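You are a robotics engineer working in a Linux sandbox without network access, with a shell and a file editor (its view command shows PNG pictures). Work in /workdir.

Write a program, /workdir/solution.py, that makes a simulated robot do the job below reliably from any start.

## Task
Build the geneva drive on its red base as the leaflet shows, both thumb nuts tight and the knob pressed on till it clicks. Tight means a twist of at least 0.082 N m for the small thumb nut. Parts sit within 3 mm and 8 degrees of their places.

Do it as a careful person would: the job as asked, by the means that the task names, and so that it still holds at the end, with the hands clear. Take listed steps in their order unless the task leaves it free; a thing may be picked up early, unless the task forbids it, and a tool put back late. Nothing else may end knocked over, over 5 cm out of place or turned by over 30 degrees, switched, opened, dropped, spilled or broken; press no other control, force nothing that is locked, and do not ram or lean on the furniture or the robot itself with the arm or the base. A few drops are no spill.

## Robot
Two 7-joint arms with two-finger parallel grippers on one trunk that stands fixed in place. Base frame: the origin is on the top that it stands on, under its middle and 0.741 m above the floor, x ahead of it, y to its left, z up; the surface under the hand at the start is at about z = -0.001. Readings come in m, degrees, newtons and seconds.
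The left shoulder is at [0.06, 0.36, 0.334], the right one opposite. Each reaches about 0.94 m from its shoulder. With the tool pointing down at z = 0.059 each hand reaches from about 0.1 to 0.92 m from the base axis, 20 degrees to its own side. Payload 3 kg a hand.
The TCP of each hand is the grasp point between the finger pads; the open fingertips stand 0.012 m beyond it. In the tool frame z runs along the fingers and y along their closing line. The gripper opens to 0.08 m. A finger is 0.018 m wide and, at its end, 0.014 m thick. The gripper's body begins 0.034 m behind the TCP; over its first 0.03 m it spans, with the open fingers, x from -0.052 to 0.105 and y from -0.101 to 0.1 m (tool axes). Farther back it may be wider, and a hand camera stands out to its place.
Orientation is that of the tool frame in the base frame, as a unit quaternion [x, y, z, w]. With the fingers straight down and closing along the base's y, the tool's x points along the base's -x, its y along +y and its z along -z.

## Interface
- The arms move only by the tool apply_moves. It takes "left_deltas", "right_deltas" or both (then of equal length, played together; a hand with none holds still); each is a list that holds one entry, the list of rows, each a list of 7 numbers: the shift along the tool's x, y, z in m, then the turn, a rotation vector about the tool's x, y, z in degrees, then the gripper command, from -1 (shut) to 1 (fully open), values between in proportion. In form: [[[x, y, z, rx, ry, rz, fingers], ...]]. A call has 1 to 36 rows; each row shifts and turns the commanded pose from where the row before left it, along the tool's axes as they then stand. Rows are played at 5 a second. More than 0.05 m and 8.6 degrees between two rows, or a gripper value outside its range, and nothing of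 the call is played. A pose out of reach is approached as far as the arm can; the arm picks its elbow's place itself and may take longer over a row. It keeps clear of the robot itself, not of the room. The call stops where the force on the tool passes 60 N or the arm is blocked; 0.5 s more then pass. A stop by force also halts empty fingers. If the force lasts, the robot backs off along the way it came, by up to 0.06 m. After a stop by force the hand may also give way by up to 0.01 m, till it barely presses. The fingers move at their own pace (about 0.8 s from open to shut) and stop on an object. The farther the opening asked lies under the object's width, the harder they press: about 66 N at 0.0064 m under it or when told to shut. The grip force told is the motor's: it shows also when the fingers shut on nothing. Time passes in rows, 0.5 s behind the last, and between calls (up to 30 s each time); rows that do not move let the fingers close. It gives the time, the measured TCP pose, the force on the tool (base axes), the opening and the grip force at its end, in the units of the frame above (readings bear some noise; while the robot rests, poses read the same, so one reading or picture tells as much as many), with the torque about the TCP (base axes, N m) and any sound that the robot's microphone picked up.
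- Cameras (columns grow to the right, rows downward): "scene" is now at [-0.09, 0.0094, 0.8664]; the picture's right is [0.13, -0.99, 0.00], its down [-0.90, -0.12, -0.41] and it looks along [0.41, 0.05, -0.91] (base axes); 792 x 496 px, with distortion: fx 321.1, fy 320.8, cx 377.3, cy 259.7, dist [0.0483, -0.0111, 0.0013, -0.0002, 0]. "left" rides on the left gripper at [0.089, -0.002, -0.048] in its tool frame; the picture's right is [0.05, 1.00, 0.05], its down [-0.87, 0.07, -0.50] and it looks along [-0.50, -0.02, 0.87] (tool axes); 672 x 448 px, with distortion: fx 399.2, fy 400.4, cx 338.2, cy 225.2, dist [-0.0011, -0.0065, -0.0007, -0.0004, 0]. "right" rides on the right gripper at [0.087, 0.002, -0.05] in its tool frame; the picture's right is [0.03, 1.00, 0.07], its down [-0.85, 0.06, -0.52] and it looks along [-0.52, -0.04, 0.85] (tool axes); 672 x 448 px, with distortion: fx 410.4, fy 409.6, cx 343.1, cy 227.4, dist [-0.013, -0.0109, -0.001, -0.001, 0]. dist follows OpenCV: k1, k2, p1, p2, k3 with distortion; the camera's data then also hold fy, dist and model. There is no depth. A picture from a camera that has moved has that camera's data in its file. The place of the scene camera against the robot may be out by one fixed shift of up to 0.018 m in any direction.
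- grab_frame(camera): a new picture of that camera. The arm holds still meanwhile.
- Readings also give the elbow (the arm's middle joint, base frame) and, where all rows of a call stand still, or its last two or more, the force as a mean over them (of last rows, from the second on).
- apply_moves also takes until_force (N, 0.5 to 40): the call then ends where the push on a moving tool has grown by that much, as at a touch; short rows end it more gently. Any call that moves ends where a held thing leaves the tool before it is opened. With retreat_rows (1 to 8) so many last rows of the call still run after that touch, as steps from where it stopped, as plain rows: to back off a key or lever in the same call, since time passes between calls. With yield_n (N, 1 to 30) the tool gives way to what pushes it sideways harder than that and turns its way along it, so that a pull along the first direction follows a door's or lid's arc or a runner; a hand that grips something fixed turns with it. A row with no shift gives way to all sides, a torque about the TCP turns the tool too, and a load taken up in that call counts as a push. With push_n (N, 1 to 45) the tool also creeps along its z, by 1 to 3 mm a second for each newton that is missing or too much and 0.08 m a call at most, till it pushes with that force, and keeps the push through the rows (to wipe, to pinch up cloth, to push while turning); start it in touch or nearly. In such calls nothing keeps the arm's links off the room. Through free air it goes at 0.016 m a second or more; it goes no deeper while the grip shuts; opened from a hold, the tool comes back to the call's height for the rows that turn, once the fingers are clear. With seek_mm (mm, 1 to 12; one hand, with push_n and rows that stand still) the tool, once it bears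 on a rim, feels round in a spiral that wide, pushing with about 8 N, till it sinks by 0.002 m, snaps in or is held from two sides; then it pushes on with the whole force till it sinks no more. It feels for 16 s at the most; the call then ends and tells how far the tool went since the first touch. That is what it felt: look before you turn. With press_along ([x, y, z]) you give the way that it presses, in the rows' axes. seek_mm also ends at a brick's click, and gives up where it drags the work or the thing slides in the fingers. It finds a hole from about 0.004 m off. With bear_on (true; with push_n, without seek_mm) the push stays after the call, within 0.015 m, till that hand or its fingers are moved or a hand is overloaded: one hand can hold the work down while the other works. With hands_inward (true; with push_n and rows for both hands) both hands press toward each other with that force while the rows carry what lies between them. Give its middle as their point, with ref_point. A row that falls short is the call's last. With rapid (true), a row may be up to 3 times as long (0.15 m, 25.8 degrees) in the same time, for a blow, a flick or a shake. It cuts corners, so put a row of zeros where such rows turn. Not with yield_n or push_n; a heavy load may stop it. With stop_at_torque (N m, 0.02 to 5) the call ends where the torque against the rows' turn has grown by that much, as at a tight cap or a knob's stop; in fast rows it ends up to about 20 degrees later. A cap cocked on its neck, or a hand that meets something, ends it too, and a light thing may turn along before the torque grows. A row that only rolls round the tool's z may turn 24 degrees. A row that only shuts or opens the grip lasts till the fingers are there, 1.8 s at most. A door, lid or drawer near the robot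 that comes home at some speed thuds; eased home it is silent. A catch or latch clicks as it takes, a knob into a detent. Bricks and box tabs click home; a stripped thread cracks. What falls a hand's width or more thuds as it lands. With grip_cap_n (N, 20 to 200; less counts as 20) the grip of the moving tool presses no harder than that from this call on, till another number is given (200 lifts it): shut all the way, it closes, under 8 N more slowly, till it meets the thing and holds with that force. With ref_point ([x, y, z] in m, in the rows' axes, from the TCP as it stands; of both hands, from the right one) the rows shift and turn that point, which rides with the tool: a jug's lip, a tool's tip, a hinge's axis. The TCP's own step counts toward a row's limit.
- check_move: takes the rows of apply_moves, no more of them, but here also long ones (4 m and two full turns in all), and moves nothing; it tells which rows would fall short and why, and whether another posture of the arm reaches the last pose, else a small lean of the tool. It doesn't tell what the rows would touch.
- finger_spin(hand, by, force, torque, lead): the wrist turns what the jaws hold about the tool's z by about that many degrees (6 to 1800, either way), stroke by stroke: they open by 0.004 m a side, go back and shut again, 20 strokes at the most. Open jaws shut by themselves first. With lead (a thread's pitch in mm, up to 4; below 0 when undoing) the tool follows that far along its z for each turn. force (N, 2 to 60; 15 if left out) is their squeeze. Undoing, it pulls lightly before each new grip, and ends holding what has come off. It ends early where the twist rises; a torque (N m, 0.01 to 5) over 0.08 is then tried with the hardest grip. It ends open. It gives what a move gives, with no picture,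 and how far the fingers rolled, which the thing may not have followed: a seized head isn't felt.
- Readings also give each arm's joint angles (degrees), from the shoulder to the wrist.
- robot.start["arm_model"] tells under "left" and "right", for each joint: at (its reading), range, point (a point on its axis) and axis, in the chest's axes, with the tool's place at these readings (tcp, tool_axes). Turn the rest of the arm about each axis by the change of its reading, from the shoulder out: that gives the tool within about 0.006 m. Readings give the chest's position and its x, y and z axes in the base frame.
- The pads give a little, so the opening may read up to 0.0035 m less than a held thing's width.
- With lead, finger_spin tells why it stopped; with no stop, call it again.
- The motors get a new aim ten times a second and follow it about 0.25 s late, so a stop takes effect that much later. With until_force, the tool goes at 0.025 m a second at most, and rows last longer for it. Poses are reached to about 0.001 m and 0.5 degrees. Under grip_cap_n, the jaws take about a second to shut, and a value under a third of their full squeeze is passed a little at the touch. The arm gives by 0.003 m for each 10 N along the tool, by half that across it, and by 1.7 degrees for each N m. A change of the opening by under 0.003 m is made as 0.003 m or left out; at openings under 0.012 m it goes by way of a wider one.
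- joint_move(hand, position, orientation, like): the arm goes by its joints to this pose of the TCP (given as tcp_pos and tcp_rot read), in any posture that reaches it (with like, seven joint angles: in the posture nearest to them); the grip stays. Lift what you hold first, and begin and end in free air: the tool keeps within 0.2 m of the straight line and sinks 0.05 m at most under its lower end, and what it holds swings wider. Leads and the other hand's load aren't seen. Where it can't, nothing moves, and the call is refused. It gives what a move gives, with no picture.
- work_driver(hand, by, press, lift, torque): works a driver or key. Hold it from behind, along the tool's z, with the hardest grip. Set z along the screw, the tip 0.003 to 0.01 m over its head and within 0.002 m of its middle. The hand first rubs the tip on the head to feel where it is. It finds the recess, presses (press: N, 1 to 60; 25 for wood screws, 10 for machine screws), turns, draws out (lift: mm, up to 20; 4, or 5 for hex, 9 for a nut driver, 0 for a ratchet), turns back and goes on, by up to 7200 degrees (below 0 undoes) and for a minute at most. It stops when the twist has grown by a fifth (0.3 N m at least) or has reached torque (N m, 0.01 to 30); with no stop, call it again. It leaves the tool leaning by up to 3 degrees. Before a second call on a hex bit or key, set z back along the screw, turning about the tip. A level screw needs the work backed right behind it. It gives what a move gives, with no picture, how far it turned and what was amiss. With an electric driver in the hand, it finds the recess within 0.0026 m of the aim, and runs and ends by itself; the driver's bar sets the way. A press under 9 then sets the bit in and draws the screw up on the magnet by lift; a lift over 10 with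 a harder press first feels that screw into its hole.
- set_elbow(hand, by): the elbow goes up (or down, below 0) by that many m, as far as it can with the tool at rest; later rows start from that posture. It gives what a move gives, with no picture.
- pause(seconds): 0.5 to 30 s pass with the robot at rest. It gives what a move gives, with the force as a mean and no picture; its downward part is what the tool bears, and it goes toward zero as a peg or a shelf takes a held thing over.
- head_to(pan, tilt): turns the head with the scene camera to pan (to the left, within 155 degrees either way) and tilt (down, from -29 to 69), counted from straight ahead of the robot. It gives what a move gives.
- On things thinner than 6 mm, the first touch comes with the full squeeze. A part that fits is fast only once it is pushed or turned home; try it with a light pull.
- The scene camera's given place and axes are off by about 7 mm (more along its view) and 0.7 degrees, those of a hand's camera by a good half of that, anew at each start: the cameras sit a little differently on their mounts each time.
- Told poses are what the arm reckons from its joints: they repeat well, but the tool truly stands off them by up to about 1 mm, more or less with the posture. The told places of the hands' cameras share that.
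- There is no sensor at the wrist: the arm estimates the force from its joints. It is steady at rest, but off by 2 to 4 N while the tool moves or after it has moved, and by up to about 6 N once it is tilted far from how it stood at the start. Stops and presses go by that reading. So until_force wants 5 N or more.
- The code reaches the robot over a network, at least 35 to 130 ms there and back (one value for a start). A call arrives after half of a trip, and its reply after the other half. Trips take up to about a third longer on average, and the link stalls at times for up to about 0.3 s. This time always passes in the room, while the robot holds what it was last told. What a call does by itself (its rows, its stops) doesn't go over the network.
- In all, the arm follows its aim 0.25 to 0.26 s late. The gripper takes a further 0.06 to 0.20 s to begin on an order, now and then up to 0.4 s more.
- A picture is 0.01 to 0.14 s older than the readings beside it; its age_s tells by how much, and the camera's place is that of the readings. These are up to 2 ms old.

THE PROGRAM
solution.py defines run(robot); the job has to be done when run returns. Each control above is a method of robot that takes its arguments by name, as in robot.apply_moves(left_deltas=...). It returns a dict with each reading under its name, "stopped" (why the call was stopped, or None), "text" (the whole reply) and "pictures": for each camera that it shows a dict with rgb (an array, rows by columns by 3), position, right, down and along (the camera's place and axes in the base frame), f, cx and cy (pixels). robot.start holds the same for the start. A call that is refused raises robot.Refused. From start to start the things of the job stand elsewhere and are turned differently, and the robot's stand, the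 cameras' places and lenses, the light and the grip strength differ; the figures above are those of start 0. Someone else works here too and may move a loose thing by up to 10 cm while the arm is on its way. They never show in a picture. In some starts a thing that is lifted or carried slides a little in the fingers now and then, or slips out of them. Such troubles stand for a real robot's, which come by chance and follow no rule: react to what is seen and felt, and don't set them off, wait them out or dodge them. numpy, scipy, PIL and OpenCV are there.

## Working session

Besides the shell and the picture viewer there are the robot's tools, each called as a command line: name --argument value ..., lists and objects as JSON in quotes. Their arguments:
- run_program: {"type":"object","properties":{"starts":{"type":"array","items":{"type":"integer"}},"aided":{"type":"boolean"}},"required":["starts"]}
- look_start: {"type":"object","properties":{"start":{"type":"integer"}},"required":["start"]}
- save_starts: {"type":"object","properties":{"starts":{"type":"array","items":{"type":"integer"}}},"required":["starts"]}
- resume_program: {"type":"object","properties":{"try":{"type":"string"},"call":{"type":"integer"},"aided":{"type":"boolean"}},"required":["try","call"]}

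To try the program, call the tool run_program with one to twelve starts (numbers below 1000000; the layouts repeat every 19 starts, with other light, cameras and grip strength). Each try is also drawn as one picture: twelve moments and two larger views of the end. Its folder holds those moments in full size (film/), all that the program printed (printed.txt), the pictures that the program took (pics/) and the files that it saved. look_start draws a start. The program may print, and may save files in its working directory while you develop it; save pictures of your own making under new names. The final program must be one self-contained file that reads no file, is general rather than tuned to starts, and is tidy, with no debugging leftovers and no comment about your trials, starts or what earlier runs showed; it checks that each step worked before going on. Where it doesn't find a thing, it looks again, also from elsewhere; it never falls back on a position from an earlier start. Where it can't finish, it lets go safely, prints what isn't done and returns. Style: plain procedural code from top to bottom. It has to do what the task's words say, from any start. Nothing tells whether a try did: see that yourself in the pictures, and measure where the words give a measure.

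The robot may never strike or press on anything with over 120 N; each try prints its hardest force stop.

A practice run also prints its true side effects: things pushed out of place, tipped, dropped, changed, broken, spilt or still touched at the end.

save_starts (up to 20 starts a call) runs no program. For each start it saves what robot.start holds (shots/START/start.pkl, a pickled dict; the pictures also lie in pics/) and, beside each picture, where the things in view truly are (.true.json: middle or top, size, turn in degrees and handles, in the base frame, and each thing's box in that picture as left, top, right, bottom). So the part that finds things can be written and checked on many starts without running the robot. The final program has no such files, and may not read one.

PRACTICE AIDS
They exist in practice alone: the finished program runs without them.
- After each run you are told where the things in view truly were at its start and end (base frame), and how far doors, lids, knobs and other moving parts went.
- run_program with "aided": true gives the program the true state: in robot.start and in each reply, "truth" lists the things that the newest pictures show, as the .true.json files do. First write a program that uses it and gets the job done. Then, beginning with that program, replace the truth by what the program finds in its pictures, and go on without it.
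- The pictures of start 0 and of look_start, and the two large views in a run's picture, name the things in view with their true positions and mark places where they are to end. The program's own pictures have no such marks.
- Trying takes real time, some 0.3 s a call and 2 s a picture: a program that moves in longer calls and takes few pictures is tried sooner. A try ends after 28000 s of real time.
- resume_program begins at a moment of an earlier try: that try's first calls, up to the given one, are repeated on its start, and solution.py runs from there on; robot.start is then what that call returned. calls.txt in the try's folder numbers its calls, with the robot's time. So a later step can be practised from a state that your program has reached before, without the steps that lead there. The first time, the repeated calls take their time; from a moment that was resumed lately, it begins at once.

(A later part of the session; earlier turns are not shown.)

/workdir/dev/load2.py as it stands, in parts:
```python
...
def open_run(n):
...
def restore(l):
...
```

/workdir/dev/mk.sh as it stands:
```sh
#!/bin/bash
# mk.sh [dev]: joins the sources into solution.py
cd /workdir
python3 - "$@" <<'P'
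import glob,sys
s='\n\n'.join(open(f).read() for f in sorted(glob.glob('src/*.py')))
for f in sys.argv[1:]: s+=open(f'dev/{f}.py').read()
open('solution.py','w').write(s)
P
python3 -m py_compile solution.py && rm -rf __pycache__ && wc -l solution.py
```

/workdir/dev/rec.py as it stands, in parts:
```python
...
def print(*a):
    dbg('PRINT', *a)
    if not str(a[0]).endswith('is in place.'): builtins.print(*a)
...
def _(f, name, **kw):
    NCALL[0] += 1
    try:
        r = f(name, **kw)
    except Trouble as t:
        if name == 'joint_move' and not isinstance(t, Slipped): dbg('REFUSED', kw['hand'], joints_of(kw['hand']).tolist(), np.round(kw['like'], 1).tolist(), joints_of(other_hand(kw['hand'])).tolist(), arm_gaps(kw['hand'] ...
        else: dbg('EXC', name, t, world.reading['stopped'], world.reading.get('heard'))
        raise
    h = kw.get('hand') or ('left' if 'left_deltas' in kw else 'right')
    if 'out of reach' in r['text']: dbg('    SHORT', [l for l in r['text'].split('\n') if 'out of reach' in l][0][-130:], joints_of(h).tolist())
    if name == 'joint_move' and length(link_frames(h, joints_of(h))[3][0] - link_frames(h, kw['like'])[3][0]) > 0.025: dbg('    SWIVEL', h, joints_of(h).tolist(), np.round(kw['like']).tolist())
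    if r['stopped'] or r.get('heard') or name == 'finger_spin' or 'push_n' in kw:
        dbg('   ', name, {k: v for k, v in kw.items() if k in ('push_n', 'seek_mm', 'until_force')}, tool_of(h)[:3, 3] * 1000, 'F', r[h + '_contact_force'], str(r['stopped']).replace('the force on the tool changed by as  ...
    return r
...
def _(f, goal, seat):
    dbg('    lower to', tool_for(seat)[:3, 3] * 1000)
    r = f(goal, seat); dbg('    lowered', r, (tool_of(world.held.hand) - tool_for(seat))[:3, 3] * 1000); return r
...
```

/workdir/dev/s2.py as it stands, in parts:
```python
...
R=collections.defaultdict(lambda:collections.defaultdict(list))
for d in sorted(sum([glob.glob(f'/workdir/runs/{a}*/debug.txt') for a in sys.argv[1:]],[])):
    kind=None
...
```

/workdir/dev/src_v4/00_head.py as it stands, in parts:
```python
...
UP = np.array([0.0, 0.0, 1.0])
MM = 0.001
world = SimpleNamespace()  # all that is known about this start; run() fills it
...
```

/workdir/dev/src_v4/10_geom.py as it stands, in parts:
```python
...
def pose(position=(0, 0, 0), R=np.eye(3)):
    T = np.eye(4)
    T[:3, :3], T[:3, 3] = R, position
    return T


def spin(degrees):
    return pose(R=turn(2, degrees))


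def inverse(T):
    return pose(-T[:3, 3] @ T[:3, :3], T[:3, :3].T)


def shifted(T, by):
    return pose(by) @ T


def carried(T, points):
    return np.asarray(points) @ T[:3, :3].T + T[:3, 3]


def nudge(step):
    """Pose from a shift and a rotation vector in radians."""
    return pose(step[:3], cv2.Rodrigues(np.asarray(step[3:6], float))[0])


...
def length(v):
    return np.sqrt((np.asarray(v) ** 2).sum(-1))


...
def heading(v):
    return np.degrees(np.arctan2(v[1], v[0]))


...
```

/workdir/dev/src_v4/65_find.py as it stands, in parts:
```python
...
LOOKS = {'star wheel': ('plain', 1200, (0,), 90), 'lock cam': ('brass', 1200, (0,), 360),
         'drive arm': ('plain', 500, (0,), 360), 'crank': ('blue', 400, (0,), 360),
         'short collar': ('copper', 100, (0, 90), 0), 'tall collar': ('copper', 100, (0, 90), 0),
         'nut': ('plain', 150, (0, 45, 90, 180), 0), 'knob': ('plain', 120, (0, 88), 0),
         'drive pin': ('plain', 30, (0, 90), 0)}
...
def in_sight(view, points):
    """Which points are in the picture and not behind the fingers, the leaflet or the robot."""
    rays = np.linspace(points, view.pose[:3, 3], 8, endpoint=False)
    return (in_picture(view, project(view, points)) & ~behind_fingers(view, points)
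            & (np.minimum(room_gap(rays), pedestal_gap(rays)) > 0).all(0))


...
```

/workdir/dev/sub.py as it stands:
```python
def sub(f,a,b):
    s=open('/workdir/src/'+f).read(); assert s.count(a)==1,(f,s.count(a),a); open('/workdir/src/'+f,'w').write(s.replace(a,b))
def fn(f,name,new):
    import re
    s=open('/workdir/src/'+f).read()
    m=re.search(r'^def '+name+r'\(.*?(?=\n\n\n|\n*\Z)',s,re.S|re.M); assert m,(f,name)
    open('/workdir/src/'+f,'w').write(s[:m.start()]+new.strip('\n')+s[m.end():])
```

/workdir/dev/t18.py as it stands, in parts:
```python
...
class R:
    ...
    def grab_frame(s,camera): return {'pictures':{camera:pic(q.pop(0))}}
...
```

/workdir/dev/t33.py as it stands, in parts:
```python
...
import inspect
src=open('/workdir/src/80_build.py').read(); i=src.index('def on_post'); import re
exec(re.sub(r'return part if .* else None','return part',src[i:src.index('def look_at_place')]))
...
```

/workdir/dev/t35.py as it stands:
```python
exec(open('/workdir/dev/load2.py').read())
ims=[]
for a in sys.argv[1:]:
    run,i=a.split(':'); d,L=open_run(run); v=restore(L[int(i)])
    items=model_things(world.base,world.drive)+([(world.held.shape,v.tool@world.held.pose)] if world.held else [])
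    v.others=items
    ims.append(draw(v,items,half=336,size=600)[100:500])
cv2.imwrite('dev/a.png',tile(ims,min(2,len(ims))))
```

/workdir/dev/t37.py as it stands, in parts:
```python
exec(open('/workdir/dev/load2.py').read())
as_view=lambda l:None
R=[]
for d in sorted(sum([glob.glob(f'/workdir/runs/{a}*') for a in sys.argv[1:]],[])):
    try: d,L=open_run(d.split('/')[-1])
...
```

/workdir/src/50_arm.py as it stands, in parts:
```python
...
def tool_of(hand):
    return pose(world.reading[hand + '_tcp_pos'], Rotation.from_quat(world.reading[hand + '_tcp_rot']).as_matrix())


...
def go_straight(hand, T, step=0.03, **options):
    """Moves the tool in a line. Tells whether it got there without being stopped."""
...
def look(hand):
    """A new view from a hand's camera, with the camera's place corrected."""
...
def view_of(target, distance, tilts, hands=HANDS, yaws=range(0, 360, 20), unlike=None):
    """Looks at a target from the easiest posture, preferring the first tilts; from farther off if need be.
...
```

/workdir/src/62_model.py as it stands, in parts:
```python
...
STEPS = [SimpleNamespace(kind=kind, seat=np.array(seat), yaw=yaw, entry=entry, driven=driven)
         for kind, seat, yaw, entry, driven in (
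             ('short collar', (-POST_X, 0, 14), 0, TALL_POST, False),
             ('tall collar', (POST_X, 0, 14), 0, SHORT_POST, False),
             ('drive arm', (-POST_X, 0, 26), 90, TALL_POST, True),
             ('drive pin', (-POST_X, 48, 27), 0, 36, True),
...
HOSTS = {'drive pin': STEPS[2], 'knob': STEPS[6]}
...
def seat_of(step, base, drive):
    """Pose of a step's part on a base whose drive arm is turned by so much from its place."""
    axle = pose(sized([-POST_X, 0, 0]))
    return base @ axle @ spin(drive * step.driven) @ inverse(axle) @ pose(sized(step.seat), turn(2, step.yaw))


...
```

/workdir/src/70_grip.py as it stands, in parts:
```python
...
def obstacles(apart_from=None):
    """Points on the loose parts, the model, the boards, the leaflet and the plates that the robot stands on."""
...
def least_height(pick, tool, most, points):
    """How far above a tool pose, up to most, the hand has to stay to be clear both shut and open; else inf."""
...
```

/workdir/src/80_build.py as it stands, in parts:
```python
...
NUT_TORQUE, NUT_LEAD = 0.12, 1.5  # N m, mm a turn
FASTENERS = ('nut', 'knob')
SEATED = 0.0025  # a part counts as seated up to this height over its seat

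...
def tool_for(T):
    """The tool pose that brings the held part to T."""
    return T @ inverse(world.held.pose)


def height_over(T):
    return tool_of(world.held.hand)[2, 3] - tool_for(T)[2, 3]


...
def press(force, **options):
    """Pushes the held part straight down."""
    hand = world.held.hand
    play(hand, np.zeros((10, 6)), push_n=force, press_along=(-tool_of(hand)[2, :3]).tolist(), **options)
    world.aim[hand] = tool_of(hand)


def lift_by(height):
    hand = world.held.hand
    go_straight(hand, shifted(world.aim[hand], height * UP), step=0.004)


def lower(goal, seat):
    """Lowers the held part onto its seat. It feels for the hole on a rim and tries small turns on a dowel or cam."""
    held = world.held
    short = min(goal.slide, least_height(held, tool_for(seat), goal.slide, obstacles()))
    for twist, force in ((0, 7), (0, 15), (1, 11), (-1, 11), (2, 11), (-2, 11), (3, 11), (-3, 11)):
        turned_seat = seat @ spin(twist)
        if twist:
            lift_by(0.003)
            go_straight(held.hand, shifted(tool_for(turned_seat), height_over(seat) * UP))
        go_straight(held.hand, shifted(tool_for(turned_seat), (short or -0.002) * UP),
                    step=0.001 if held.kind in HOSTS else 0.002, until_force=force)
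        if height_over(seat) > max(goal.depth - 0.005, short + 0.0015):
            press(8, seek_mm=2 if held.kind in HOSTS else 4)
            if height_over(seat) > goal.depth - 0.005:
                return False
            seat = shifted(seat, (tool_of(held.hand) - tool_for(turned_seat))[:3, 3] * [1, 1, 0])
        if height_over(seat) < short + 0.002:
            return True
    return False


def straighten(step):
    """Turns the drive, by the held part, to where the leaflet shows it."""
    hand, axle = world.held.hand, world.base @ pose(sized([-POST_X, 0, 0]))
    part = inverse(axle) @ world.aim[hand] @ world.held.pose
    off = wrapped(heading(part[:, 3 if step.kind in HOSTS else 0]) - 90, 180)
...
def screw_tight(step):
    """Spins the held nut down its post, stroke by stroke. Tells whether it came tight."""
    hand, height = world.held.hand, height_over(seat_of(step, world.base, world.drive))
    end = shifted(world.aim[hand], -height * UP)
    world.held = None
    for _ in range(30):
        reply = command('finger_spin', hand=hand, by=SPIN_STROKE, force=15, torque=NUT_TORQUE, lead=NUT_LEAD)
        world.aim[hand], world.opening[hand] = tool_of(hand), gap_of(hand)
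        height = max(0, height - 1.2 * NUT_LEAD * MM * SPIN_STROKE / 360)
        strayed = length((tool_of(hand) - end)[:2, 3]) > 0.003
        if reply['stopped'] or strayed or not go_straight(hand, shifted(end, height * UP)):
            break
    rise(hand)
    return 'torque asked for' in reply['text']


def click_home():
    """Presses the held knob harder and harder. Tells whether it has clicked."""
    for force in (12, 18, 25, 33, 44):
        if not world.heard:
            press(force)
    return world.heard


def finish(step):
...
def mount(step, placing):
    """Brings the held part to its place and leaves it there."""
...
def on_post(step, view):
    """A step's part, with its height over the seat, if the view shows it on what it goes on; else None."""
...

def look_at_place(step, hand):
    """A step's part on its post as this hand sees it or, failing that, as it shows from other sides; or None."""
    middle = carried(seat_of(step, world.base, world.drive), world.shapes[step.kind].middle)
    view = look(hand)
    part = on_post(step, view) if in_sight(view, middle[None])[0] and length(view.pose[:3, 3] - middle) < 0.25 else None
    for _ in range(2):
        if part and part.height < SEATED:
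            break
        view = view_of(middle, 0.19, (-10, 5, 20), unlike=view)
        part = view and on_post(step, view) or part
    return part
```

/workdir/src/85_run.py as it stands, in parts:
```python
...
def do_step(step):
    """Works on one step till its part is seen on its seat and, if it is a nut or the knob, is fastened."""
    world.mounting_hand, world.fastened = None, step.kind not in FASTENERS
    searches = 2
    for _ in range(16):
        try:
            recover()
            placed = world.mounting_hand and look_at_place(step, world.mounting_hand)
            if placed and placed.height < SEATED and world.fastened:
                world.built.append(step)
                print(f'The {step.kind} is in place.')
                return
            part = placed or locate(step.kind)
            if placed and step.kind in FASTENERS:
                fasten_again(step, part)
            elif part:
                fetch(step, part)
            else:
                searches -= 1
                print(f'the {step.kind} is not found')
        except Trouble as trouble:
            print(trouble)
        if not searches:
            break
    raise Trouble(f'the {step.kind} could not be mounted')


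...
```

```bash
cd /workdir && cat > dev/t38.py <<'E'
exec(open('/workdir/dev/load2.py').read())
import re
as_view=lambda l:None
R=[]
for d in sorted(sum([glob.glob(f'/workdir/runs/{a}*') for a in sys.argv[1:]],[])):
    try: d,L=open_run(d.split('/')[-1])
    except Exception: continue
    lines=open(d+'/debug.txt').read().split('\n')
    for i,l in enumerate(L):
        if l['world']['held'] and 'line_up' in l['tag']:
            mine=[x for x in lines if f' v{i}]' in x]
            a=[x for x in mine if 'lower to' in x]; b=[x for x in mine if 'lowered' in x]
            if not b: continue
            vec=lambda s:np.array(s[s.rindex('[')+1:s.rindex(']')].split(),float)
            l['world'].setdefault('red',0); restore(l); h=world.held
            cam=(world.mount[h.hand]@world.mount_error[h.hand])[:3,3]
            T=pose((vec(a[0])+vec(b[0]))*MM,l['tool'][:3,:3]); P=obstacles()
            c=carried(T,cam); Q=np.r_[P,[[c[0],c[1],world.table]]]; k=length(Q-c).argmin()
            R.append((round(length(Q[k]-c)*1000,1),d[-11:],i,h.kind,h.hand,(carried(inverse(T),Q[k])*1000).round(),(cam*1000).round(),'stops',sum('until_force' in x for x in mine),'short',vec(b[0])[2]))
for r in sorted(R,key=lambda r:r[0])[:16]: print(*r)
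E
python3 dev/t38.py 015 019 022 023 028; ls runs/028_start104/film
```

```text
17.3 015_start82 26 tall collar right [ 72.   1. -37.] [ 86.   3. -47.] stops 0 short 0.42
19.7 022_start88 26 tall collar left [ 72.  16. -40.] [ 83.  -0. -42.] stops 0 short 0.39
21.9 015_start78 81 knob left [ 95.  -4. -28.] [ 93.  -2. -49.] stops 1 short 0.32
24.2 23_start104 34 tall collar right [ 67.   1. -44.] [ 91.  -2. -47.] stops 2 short 6.59
26.1 022_start89 25 short collar left [ 72. -15. -17.] [ 79.  -4. -40.] stops 0 short 22.92
28.1 023_start96 21 short collar right [ 74.  -2. -21.] [ 92.  -6. -42.] stops 0 short 19.76
29.0 023_start95 21 short collar right [ 60.  15. -36.] [ 83.  -1. -43.] stops 0 short 14.13
29.6 28_start104 27 tall collar right [ 70.   1. -26.] [ 90.  -3. -47.] stops 8 short 35.05
30.0 015_start76 28 short collar right [ 72.  -2. -21.] [ 86.   1. -48.] stops 0 short 16.97
30.4 28_start104 28 tall collar right [ 70.   1. -24.] [ 90.  -3. -47.] stops 8 short 36.05
30.7 28_start104 29 tall collar right [ 70.   0. -24.] [ 90.  -3. -47.] stops 8 short 36.79
31.6 28_start106 46 star wheel left [ 62.   5. -30.] [ 89.  -3. -45.] stops 1 short 0.34
32.4 028_start90 21 short collar right [ 64.  -2. -19.] [ 83.   4. -45.] stops 0 short 14.79
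33.2 023_start90 21 short collar right [ 63.  16. -22.] [ 83.   4. -45.] stops 0 short 13.01
33.3 028_start99 81 knob left [116. -11. -48.] [ 84.   0. -49.] stops 1 short -0.18
33.8 028_start96 69 knob right [ 79.   7. -14.] [ 93.  -6. -42.] stops 1 short -0.36
00_0s.png
01_32s.png
02_82s.png
03_116s.png
04_163s.png
05_227s.png
06_350s.png
07_487s.png
08_649s.png
09_773s.png
10_911s.png
11_1036s.png
```

```bash
cd /workdir && grep " v3[2-5]\]" runs/023_start104/debug.txt | cut -c1-150;  grep " v2[4-7]\]" runs/028_start104/debug.txt | cut -c1-150 | head -12; grep " v2[4-7]\]" runs/015_start82/debug.txt | cut -c1-150; python3 dev/t35.py 028_start104:27 023_start104:34 015_start82:26 022_start88:26
```

```text
[143 t190 v32] close tall collar ('tall collar', array([227.96, 301.58,  23.58]), 'lean', 0, 'weight', 398)
[143 t190 v32] take tall collar right tilt -15 w 23.4 cost 2.2 [ 47.  42.  28. 105. -13.  28. -45.]
[147 t196 v33]     take share 0.79 [-0.67  0.55 -0.03]
[151 t202 v33]    taken gap 22.599999999999998
[156 t210 v34]     held [0.81, 0.82] [-0.47  0.04 -0.22] [-0.06 -0.06 -0.11] gap 22.6
[156 t210 v34]     model 0.8 1587 [0.66 0.43 0.09] [-0.05  0.18  0.01] drive 0.0
[157 t211 v34]     lower to [255.64  -8.92  37.41]
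[158 t214 v34]     apply_moves {'until_force': 7} [255.4  -8.5  83.3] F [-1.5, -0.6, 1.0] stopped in row 9 (right hand): the force on the tool changed
[159 t216 v34]     apply_moves {'until_force': 15} [255.8  -9.   74.3] F [-1.1, 0.9, -0.8] stopped in row 9 (right hand): the force on the tool change
[162 t221 v34]     lowered True [-0.54  0.12  6.59]
[165 t224 v35]     model 0.76 1447 [-0.19 -0.07  0.36] [-0.05  0.16 -0.03] drive 0.0
[165 t224 v35]     shows_seated share 0.64 [-0.22  0.1  -0.55]
[165 t224 v35] PRINT The tall collar is in place.
[104 t142 v24] REFUSED right [26.2, 54.2, 52.0, 97.1, -61.9, 53.3, -176.2] [25.2, 67.8, 66.2, 91.3, -66.4, 67.6, -173.0] [-30.7, -25.0, 0.6, 120.0, 0.
[104 t142 v24] PRINT joint_move was refused: it found no way there; nothing moved
[107 t144 v24] REFUSED right [23.4, 58.9, 64.0, 96.1, -66.1, 63.1, -175.5] [25.2, 67.8, 66.2, 91.3, -66.4, 67.6, -173.0] [-30.7, -25.0, 0.6, 120.0, 0.
[107 t144 v24] PRINT joint_move was refused: it found no way there; nothing moved
[110 t148 v24] REFUSED right [6.5, 66.6, 66.6, 100.8, -66.3, 65.5, -175.9] [25.2, 67.8, 66.2, 91.3, -66.4, 67.6, -173.0] [-30.7, -25.0, 0.6, 120.0, 0.
[110 t148 v24] PRINT joint_move was refused: it found no way there; nothing moved
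[113 t150 v24] REFUSED right [17.0, 62.9, 63.6, 99.8, -65.4, 62.3, -173.2] [25.2, 67.8, 66.2, 91.3, -66.4, 67.6, -173.0] [-30.7, -25.0, 0.6, 120.0, 0.
[113 t150 v24] PRINT joint_move was refused: it found no way there; nothing moved
[115 t152 v25] close tall collar ('tall collar', array([227.64, 301.31,  23.92]), 'lean', 0, 'weight', 263)
[115 t152 v25] take tall collar right tilt -15 w 23.3 cost 2.5 [ 46.  43.  30. 105. -15.  28. -45.]
[121 t160 v26]     take share 0.78 [-0.22  0.74 -0.13]
[124 t164 v26]    taken gap 22.4
[82 t131 v24] close tall collar ('tall collar', array([289.52, 328.61,  18.73]), 'lean', 0, 'share', 0.73, 0.84, 2)
[82 t131 v24] take tall collar right tilt 0 w 22.3 cost 1.4 [ 35.  66.  53.  78. -55.  63.  33.]
[86 t136 v25]     take share 0.75 [0.44 0.43 0.11]
[90 t142 v25]    taken gap 21.6
[95 t149 v26]     held [0.64, 0.67] [-0.51  0.21 -0.17] [-0.03 -0.51 -0.1 ] gap 21.6
[95 t149 v26]     model 0.67 1270 [-1.04 -0.39  0.16] [-0.07 -0.02 -0.26] drive 0.0
[96 t150 v26]     lower to [371.57  89.19  34.38]
[97 t157 v26]     lowered True [0.63 0.51 0.42]
[100 t160 v27]     model 0.69 1294 [ 0.3  -0.02  0.04] [-0.09 -0.04  0.04] drive 0.0
[100 t160 v27]     shows_seated share 0.53 [-0.06 -0.01 -1.26]
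[100 t160 v27] PRINT The tall collar is in place.
```

View /workdir/runs/028_start104/film/05_227s.png

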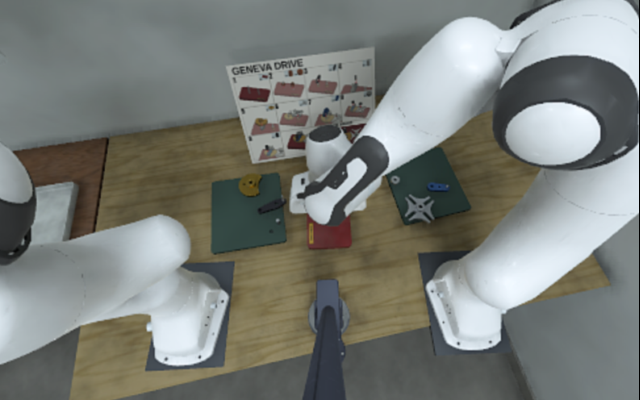

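```bash
cd /workdir && cat > dev/p1.py <<'E'

np.set_printoptions(precision=1, suppress=True, linewidth=200)
def run(robot):
    world.robot, world.reading, world.held, world.heard = robot, robot.start, None, False
    h='left'; world.aim={h:tool_of(h)}; world.opening={h:0}
    def show(tag):
        tr={t['name']:t for t in robot.grab_frame(camera=h)['truth']}
        r=world.reading
        print(tag,tool_of(h)[:3,3]*1000,round(heading(tool_of(h)[:,0]),1),r[h+'_contact_force'],r.get('stopped'),[(n[-4:],[v for k,v in tr[n].items() if 'middle' in k or 'turn' in k or k=='top']) for n in ('model base','blue crank','crank knob') if n in tr])
    show('start')
    axle=pose([0.275,-0.001,0])
    for a in (3,3,3,3,-3,-3):
        go_straight(h, axle @ spin(a) @ inverse(axle) @ world.aim[h], step=0.001, until_force=15); show(a)
E
dev/mk.sh p1
```

```text
1968 solution.py
```

resume_program --try "028_start105" --call 487 --aided true

```text
start 105: the program ran to its end; ended at 1131 s after 13 calls; force stops 0; side effects: gv knob is still touched; picture: runs/029_start105/film.png
truly, at the start (base frame, m): model base middle [0.245, -0.003, 0.033], turned 173.0 degrees; short collar middle [0.374, 0.224, 0.013], turned -85.0 degrees; tall collar middle [0.209, 0.229, 0.019], turned -80.0 degrees; drive arm middle [0.234, 0.416, 0.022], turned -58.0 degrees; lock cam middle [0.318, 0.294, 0.018], turned 66.0 degrees; star wheel middle [0.223, -0.17, 0.017], turned -20.0 degrees; blue crank middle [0.191, -0.284, 0.012], turned -106.0 degrees; small thumb nut middle [0.388, -0.155, 0.016], turned 58.0 degrees; small thumb nut middle [0.331, -0.295, 0.016], turned 72.0 degrees; crank knob middle [0.254, -0.275, 0.016], turned -163.0 degrees; geneva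 drive leaflet middle [0.563, 0.009, 0.128], turned -89.0 degrees; star board middle [0.309, -0.245, 0.002], turned -88.0 degrees; cam board middle [0.313, 0.296, 0.002], turned -90.0 degrees
truly, at the end (base frame, m): model base middle [0.25, -0.001, 0.033], turned 171.0 degrees; tall collar middle [0.218, 0.004, 0.02], turned 78.0 degrees; drive arm middle [0.282, -0.019, 0.04], turned -91.0 degrees; drive pin middle [0.281, -0.053, 0.036], turned -173.0 degrees; lock cam middle [0.282, -0.001, 0.041], turned -92.0 degrees; star wheel middle [0.218, 0.004, 0.041], turned -99.0 degrees; blue crank middle [0.282, 0.013, 0.06], turned -90.0 degrees; small thumb nut middle [0.217, 0.004, 0.06], turned -81.0 degrees; small thumb nut middle [0.282, -0.007, 0.07], turned -144.0 degrees; crank knob middle [0.28, 0.038, 0.083], turned 72.0 degrees; cam board middle [0.313, 0.296, 0.002], turned -90.0 degrees; geneva drive leaflet middle [0.563, 0.009, 0.128], turned -89.0 degrees; star board middle [0.309, -0.245, 0.002], turned -88.0 degrees
start [285.4  40.   94.4] 62.3 [-1.7, 8.0, 23.6] None [('base', []), ('rank', []), ('knob', [])]
3 [284.7  39.7  94.6] 65.5 [1.9, 8.3, 22.4] None [('base', []), ('rank', []), ('knob', [])]
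3 [283.5  39.7  94.6] 68.4 [3.1, 8.0, 22.3] None [('base', []), ('rank', []), ('knob', [])]
3 [281.7  39.4  94.8] 71.3 [5.4, 5.3, 20.6] None [('base', []), ('rank', []), ('knob', [])]
3 [279.3  38.9  94.6] 74.6 [6.2, 3.5, 19.4] None [('base', []), ('rank', []), ('knob', [])]
-3 [279.7  39.   94.5] 71.0 [0.7, 3.3, 20.6] None [('base', []), ('rank', []), ('knob', [])]
-3 [280.6  39.2  94.6] 68.5 [-3.6, 4.0, 22.7] None [('base', []), ('rank', []), ('knob', [])]
```

```bash
cd /workdir && sed -n '/close knob/,$p' runs/028_start106/debug.txt | cut -c1-150 | tail -14; python3 -c "
import json;print(json.load(open(__import__('glob').glob('shots/*/pics/*scene.true.json')[0]))[0])" 2>&1 | cut -c1-400;  grep -h "drive [-0-9]" runs/0{15,22,23,28}_*/debug.txt | wc -l; for d in runs/0{15,22,23,28}_*; do grep "drive [-0-9]" $d/debug.txt | tail -2 | sed 's/.*drive //' | tr '\n' ' '; echo -n "| "; done
```

```text
[386 t907 v69]    taken gap 17.6
[393 t918 v70]     held [0.41, 0.42] [ 0.07 -0.18 -0.41] [0.31 0.47 0.13] gap 17.6
[393 t918 v70]     model 0.53 2097 [-0.72 -0.3  -0.09] [-0.06  0.03  0.12] drive -0.8
[394 t921 v70]     lower to [293.02 149.51  85.03]
[395 t923 v70]     apply_moves {'until_force': 7} [293.  149.7  93.7] F [-1.7, -3.9, 4.6] stopped in row 9 (left hand): the force on the tool changed 
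[396 t941 v70]     apply_moves {'push_n': 8, 'seek_mm': 2} [290.9 151.   86.4] F [-1.7, -4.1, 0.3] None  
[396 t941 v70]     lowered True [-2.12  1.49  1.37]
[397 t944 v70]     apply_moves {'push_n': 12} [291.8 150.9  84.6] F [-3.3, -4.2, 11.9] None  
[398 t946 v70]     apply_moves {'push_n': 18} [292.4 150.9  83.3] F [-2.9, -2.9, 17.5] None snap 
[402 t950 v71]     model 0.43 1420 [ 0.52 -0.02 -0.07] [-0.16  0.04 -0.07] drive -1.0
[402 t950 v71]     on_post knob (0.56, -1.1)
[402 t950 v71] PRINT The knob is in place.
[402 t950 v71] PRINT The geneva drive is built.
[403 t954 v71] END cpu 44.878168087 MB 294 []
Traceback (most recent call last):
  File "<string>", line 2, in <module>
    import json;print(json.load(open(__import__('glob').glob('shots/*/pics/*scene.true.json')[0]))[0])
                      ~~~~~~~~~~~~~~~~~~~~~~~~~~~~~~~~~~~~~~~~~~~~~~~~~~~~~~~~~~~~~~~~~~~~~~~~~~~~^^^
KeyError: 0
611
0.5 -1.4 | -0.9 -2.9 | -3.4 1.4 | 0.4 2.0 | | 1.4 -0.0 | -0.9 0.1 | 0.6 1.3 | -1.3 -1.0 | 2.4 0.7 | -0.1 -0.5 | 0.4 -2.4 | 3.0 1.2 | 0.2 -0.8 | | | | 0.7 0.3 | 0.7 0.7 | -1.2 -0.5 | -0.2 -0.3 | 0.1 -0.0 | -1.1 -2.7 | 1.1 -4.5 | 0.5 -2.6 | | -0.9 -1.0 | 0.2 0.3 | -5.6 -5.5 | -0.8 -1.0 | 0.4 0.4 | 0.1 -0.8 | 0.3 0.6 | 0.3 -4.1 | 
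```

```bash
cd /workdir && python3 -c "
import pickle;L=pickle.load(open('runs/028_start106/log.pkl','rb'));print(L[-1]['truth'][0])"; cat > dev/p1.py <<'E'

np.set_printoptions(precision=1, suppress=True, linewidth=200)
def run(robot):
    world.robot, world.reading, world.held, world.heard = robot, robot.start, None, False
    h='left'; world.aim={h:tool_of(h)}; world.opening={h:0}
    def show(tag):
        tr={t['name']:t for t in robot.grab_frame(camera=h)['truth']}
        r=world.reading
        print(tag,tool_of(h)[:3,3]*1000,round(heading(tool_of(h)[:,1]),1),r[h+'_contact_force'],r.get('stopped'),[(n[-4:],[v for k,v in tr[n].items() if k not in ('name','size','box','handles')]) for n in ('model base','blue crank','crank knob') if n in tr])
    show('start')
    go_straight(h,shifted(world.aim[h],0.0003*world.reading[h+'_contact_force'][2]*UP)); show('eased')
    axle=pose([0.274,0.106,0])
    for a in (3,3,3,3,-3,-3,-3,-3,-3):
        go_straight(h, axle @ spin(a) @ inverse(axle) @ world.aim[h], step=0.001, until_force=15); show(a)
E
dev/mk.sh p1
```

```text
{'name': 'model base', 'centre': [0.24, 0.113, 0.035], 'size': [0.205, 0.123, 0.08], 'yaw': 168.0, 'tilt': 0, 'foot_top_z': [-0.005, 0.075]}
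1969 solution.py
```

resume_program --try "028_start106" --call 398 --aided true

```text
start 106: the program ran to its end; ended at 956 s after 21 calls; force stops 0; side effects: gv knob is still touched; picture: runs/030_start106/film.png
truly, at the start (base frame, m): model base middle [0.24, 0.114, 0.035], turned 169.0 degrees; short collar middle [0.441, 0.394, 0.014], turned 154.0 degrees; tall collar middle [0.295, -0.188, 0.019], turned 107.0 degrees; drive arm middle [0.433, 0.449, 0.028], turned 169.0 degrees; drive pin middle [0.243, 0.346, 0.008], turned 153.0 degrees; lock cam middle [0.328, -0.114, 0.019], turned -153.0 degrees; star wheel middle [0.305, 0.434, 0.018], turned -158.0 degrees; blue crank middle [0.4, 0.317, 0.018], turned 159.0 degrees; small thumb nut middle [0.151, -0.242, 0.016], turned 55.0 degrees; small thumb nut middle [0.224, -0.051, 0.016], turned 125.0 degrees; crank knob middle [0.26, -0.078, 0.017], turned 68.0 degrees; geneva drive leaflet middle [0.545, 0.036, 0.128], turned -110.0 degrees; star board middle [0.362, 0.366, 0.001], turned -89.0 degrees; cam board middle [0.222, -0.146, 0.001], turned -91.0 degrees
truly, at the end (base frame, m): model base middle [0.24, 0.114, 0.035], turned 168.0 degrees; short collar middle [0.274, 0.107, 0.016], turned 109.0 degrees; tall collar middle [0.205, 0.121, 0.021], turned 131.0 degrees; drive arm middle [0.271, 0.093, 0.042], turned -101.0 degrees; drive pin middle [0.264, 0.058, 0.037], turned 96.0 degrees; lock cam middle [0.275, 0.112, 0.044], turned -101.0 degrees; star wheel middle [0.205, 0.12, 0.044], turned 168.0 degrees; blue crank middle [0.278, 0.127, 0.065], turned -103.0 degrees; small thumb nut middle [0.274, 0.107, 0.075], turned 171.0 degrees; small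 thumb nut middle [0.205, 0.12, 0.063], turned 132.0 degrees; crank knob middle [0.284, 0.15, 0.081], turned 36.0 degrees; star board middle [0.362, 0.366, 0.001], turned -89.0 degrees; geneva drive leaflet middle [0.545, 0.036, 0.128], turned -110.0 degrees; cam board middle [0.222, -0.146, 0.001], turned -91.0 degrees
5], 168.0, 0, [-0.005, 0.075]]), ('rank', [[0.278, 0.127, 0.064], -101.0, 3, [0.053, 0.076]]), ('knob', [[0.282, 0.15, 0.08], 39.0, 1, [0.064, 0.096]])]
eased [291.4 151.3  85.4] -86.4 [-2.3, -4.1, 1.9] None [('base', [[0.24, 0.113, 0.035], 168.0, 0, [-0.005, 0.075]]), ('rank', [[0.278, 0.127, 0.065], -101.0, 2, [0.053, 0.076]]), ('knob', [[0.282, 0.15, 0.081], 39.0, 2, [0.065, 0.097]])]
3 [288.6 152.   85.3] -83.7 [-1.4, -3.9, 2.4] None [('base', [[0.24, 0.113, 0.035], 168.0, 0, [-0.005, 0.075]]), ('rank', [[0.276, 0.127, 0.065], -98.0, 2, [0.053, 0.076]]), ('knob', [[0.279, 0.15, 0.081], 42.0, 2, [0.065, 0.097]])]
3 [286.7 152.5  85.3] -80.7 [-1.8, -3.1, 1.5] None [('base', [[0.24, 0.113, 0.035], 168.0, 0, [-0.005, 0.075]]), ('rank', [[0.276, 0.127, 0.065], -95.0, 2, [0.053, 0.076]]), ('knob', [[0.277, 0.151, 0.081], 45.0, 2, [0.065, 0.097]])]
3 [283.8 153.1  85.5] -77.6 [-1.0, -4.5, 1.4] None [('base', [[0.24, 0.113, 0.035], 168.0, 0, [-0.005, 0.075]]), ('rank', [[0.274, 0.127, 0.065], -91.0, 2, [0.053, 0.076]]), ('knob', [[0.275, 0.151, 0.081], 48.0, 1, [0.065, 0.097]])]
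3 [281.5 153.8  85.2] -74.4 [-1.0, -4.9, 1.2] None [('base', [[0.24, 0.113, 0.035], 168.0, 0, [-0.005, 0.075]]), ('rank', [[0.273, 0.127, 0.065], -89.0, 2, [0.053, 0.076]]), ('knob', [[0.273, 0.151, 0.081], 51.0, 1, [0.065, 0.097]])]
-3 [283.3 153.2  85.4] -77.2 [-2.6, -3.9, 2.9] None [('base', [[0.24, 0.113, 0.035], 168.0, 0, [-0.005, 0.075]]), ('rank', [[0.274, 0.127, 0.065], -91.0, 2, [0.053, 0.076]]), ('knob', [[0.274, 0.151, 0.081], 48.0, 1, [0.065, 0.097]])]
-3 [286.3 152.7  85.4] -80.5 [-2.8, -3.0, 0.0] None [('base', [[0.24, 0.113, 0.035], 168.0, 0, [-0.005, 0.075]]), ('rank', [[0.275, 0.127, 0.065], -94.0, 2, [0.053, 0.076]]), ('knob', [[0.277, 0.151, 0.081], 45.0, 1, [0.065, 0.097]])]
-3 [288.4 152.2  85.4] -83.5 [-6.1, -4.9, 2.2] None [('base', [[0.24, 0.113, 0.035], 168.0, 0, [-0.005, 0.075]]), ('rank', [[0.276, 0.127, 0.065], -97.0, 2, [0.053, 0.076]]), ('knob', [[0.279, 0.15, 0.081], 42.0, 2, [0.065, 0.097]])]
-3 [290.8 151.   85.3] -86.6 [-5.3, -2.6, 2.5] None [('base', [[0.24, 0.114, 0.035], 168.0, 0, [-0.005, 0.075]]), ('rank', [[0.277, 0.127, 0.065], -100.0, 2, [0.053, 0.076]]), ('knob', [[0.281, 0.15, 0.081], 39.0, 1, [0.065, 0.097]])]
-3 [292.9 150.2  85.5] -89.3 [-4.6, -3.6, 1.2] None [('base', [[0.24, 0.114, 0.035], 168.0, 0, [-0.005, 0.075]]), ('rank', [[0.278, 0.127, 0.065], -103.0, 2, [0.053, 0.076]]), ('knob', [[0.284, 0.15, 0.081], 36.0, 2, [0.065, 0.097]])]
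```

```bash
cd /workdir && python3 - <<'E'
exec(open('dev/sub.py').read())
fn('80_build.py','lower','''
def lower(goal, seat):
    """Lowers the held part onto its seat and tells whether it got there.

    On a rim it feels for the hole. Where it sticks, a flat part is turned a little and a round one is rocked.
    """
    held = world.held
    short = min(goal.slide, least_height(held, tool_for(seat), goal.slide, obstacles()))
    axis = UP if LOOKS[held.kind][3] else held.pose[1, :3]
    for wiggle, force in ((0, 7), (0, 15), (1, 11), (-1, 11), (2, 11), (-2, 11), (3, 11), (-3, 11)):
        seated = tool_for(seat @ nudge(np.r_[0, 0, 0, np.radians(wiggle) * axis]))
        if wiggle:
            lift_by(0.003)
            go_straight(held.hand, shifted(seated, height_over(seat) * UP))
        go_straight(held.hand, shifted(seated, (short or -0.002) * UP),
                    step=0.001 if held.kind in HOSTS else 0.002, until_force=force)
        if height_over(seat) > max(goal.depth - 0.005, short + 0.0015):
            press(8, seek_mm=2 if held.kind in HOSTS else 4)
            if height_over(seat) > goal.depth - 0.005:
                return False
            seat = shifted(seat, (tool_of(held.hand) - seated)[:3, 3] * [1, 1, 0])
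        if height_over(seat) < short + 0.002:
            return True
    return False
''')
sub('80_build.py','''            press(force)
    return world.heard
''','''            press(force)
    lift_by(ARM_GIVE * (world.reading[world.held.hand + '_contact_force'][2] - 1))
    return world.heard
''')
sub('80_build.py','"""Presses the held knob harder and harder. Tells whether it has clicked."""','"""Presses the held knob harder and harder, then eases off. Tells whether it has clicked."""')
sub('80_build.py',"FASTENERS = ('nut', 'knob')\n","ARM_GIVE = 0.0003  # m for each newton\nFASTENERS = ('nut', 'knob')\n")
sub('80_build.py','[:2, 3]) > 0.003\n','[:2, 3]) > 0.005\n')
fn('80_build.py','look_at_place','''
def look_at_place(step, hand):
    """A step's part on its post as this hand sees it or, failing that, as it shows from other sides; or None."""
    middle = carried(seat_of(step, world.base, world.drive), world.shapes[step.kind].middle)
    view = look(hand)
    usable = in_sight(view, middle[None])[0] and length(view.pose[:3, 3] - middle) < 0.25 and view.pose[2, 2] < -0.6
    part = on_post(step, view) if usable else None
    for _ in range(2):
        if part and part.height < SEATED:
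            break
        view = view_of(middle, 0.19, (-10, 5, 20), unlike=view)
        part = (view and on_post(step, view)) or part
    return part
''')
sub('85_run.py','''    for _ in range(16):
''','''    for attempt in range(16):
''')
sub('85_run.py','''            if placed and placed.height < SEATED and world.fastened:
''','''            askew = step is STEPS[-1] and abs(world.drive) > 1.5 + 0.2 * attempt
            if placed and placed.height < SEATED and world.fastened and not askew:
''')
E
dev/mk.sh rec
```

```text
2074 solution.py
```

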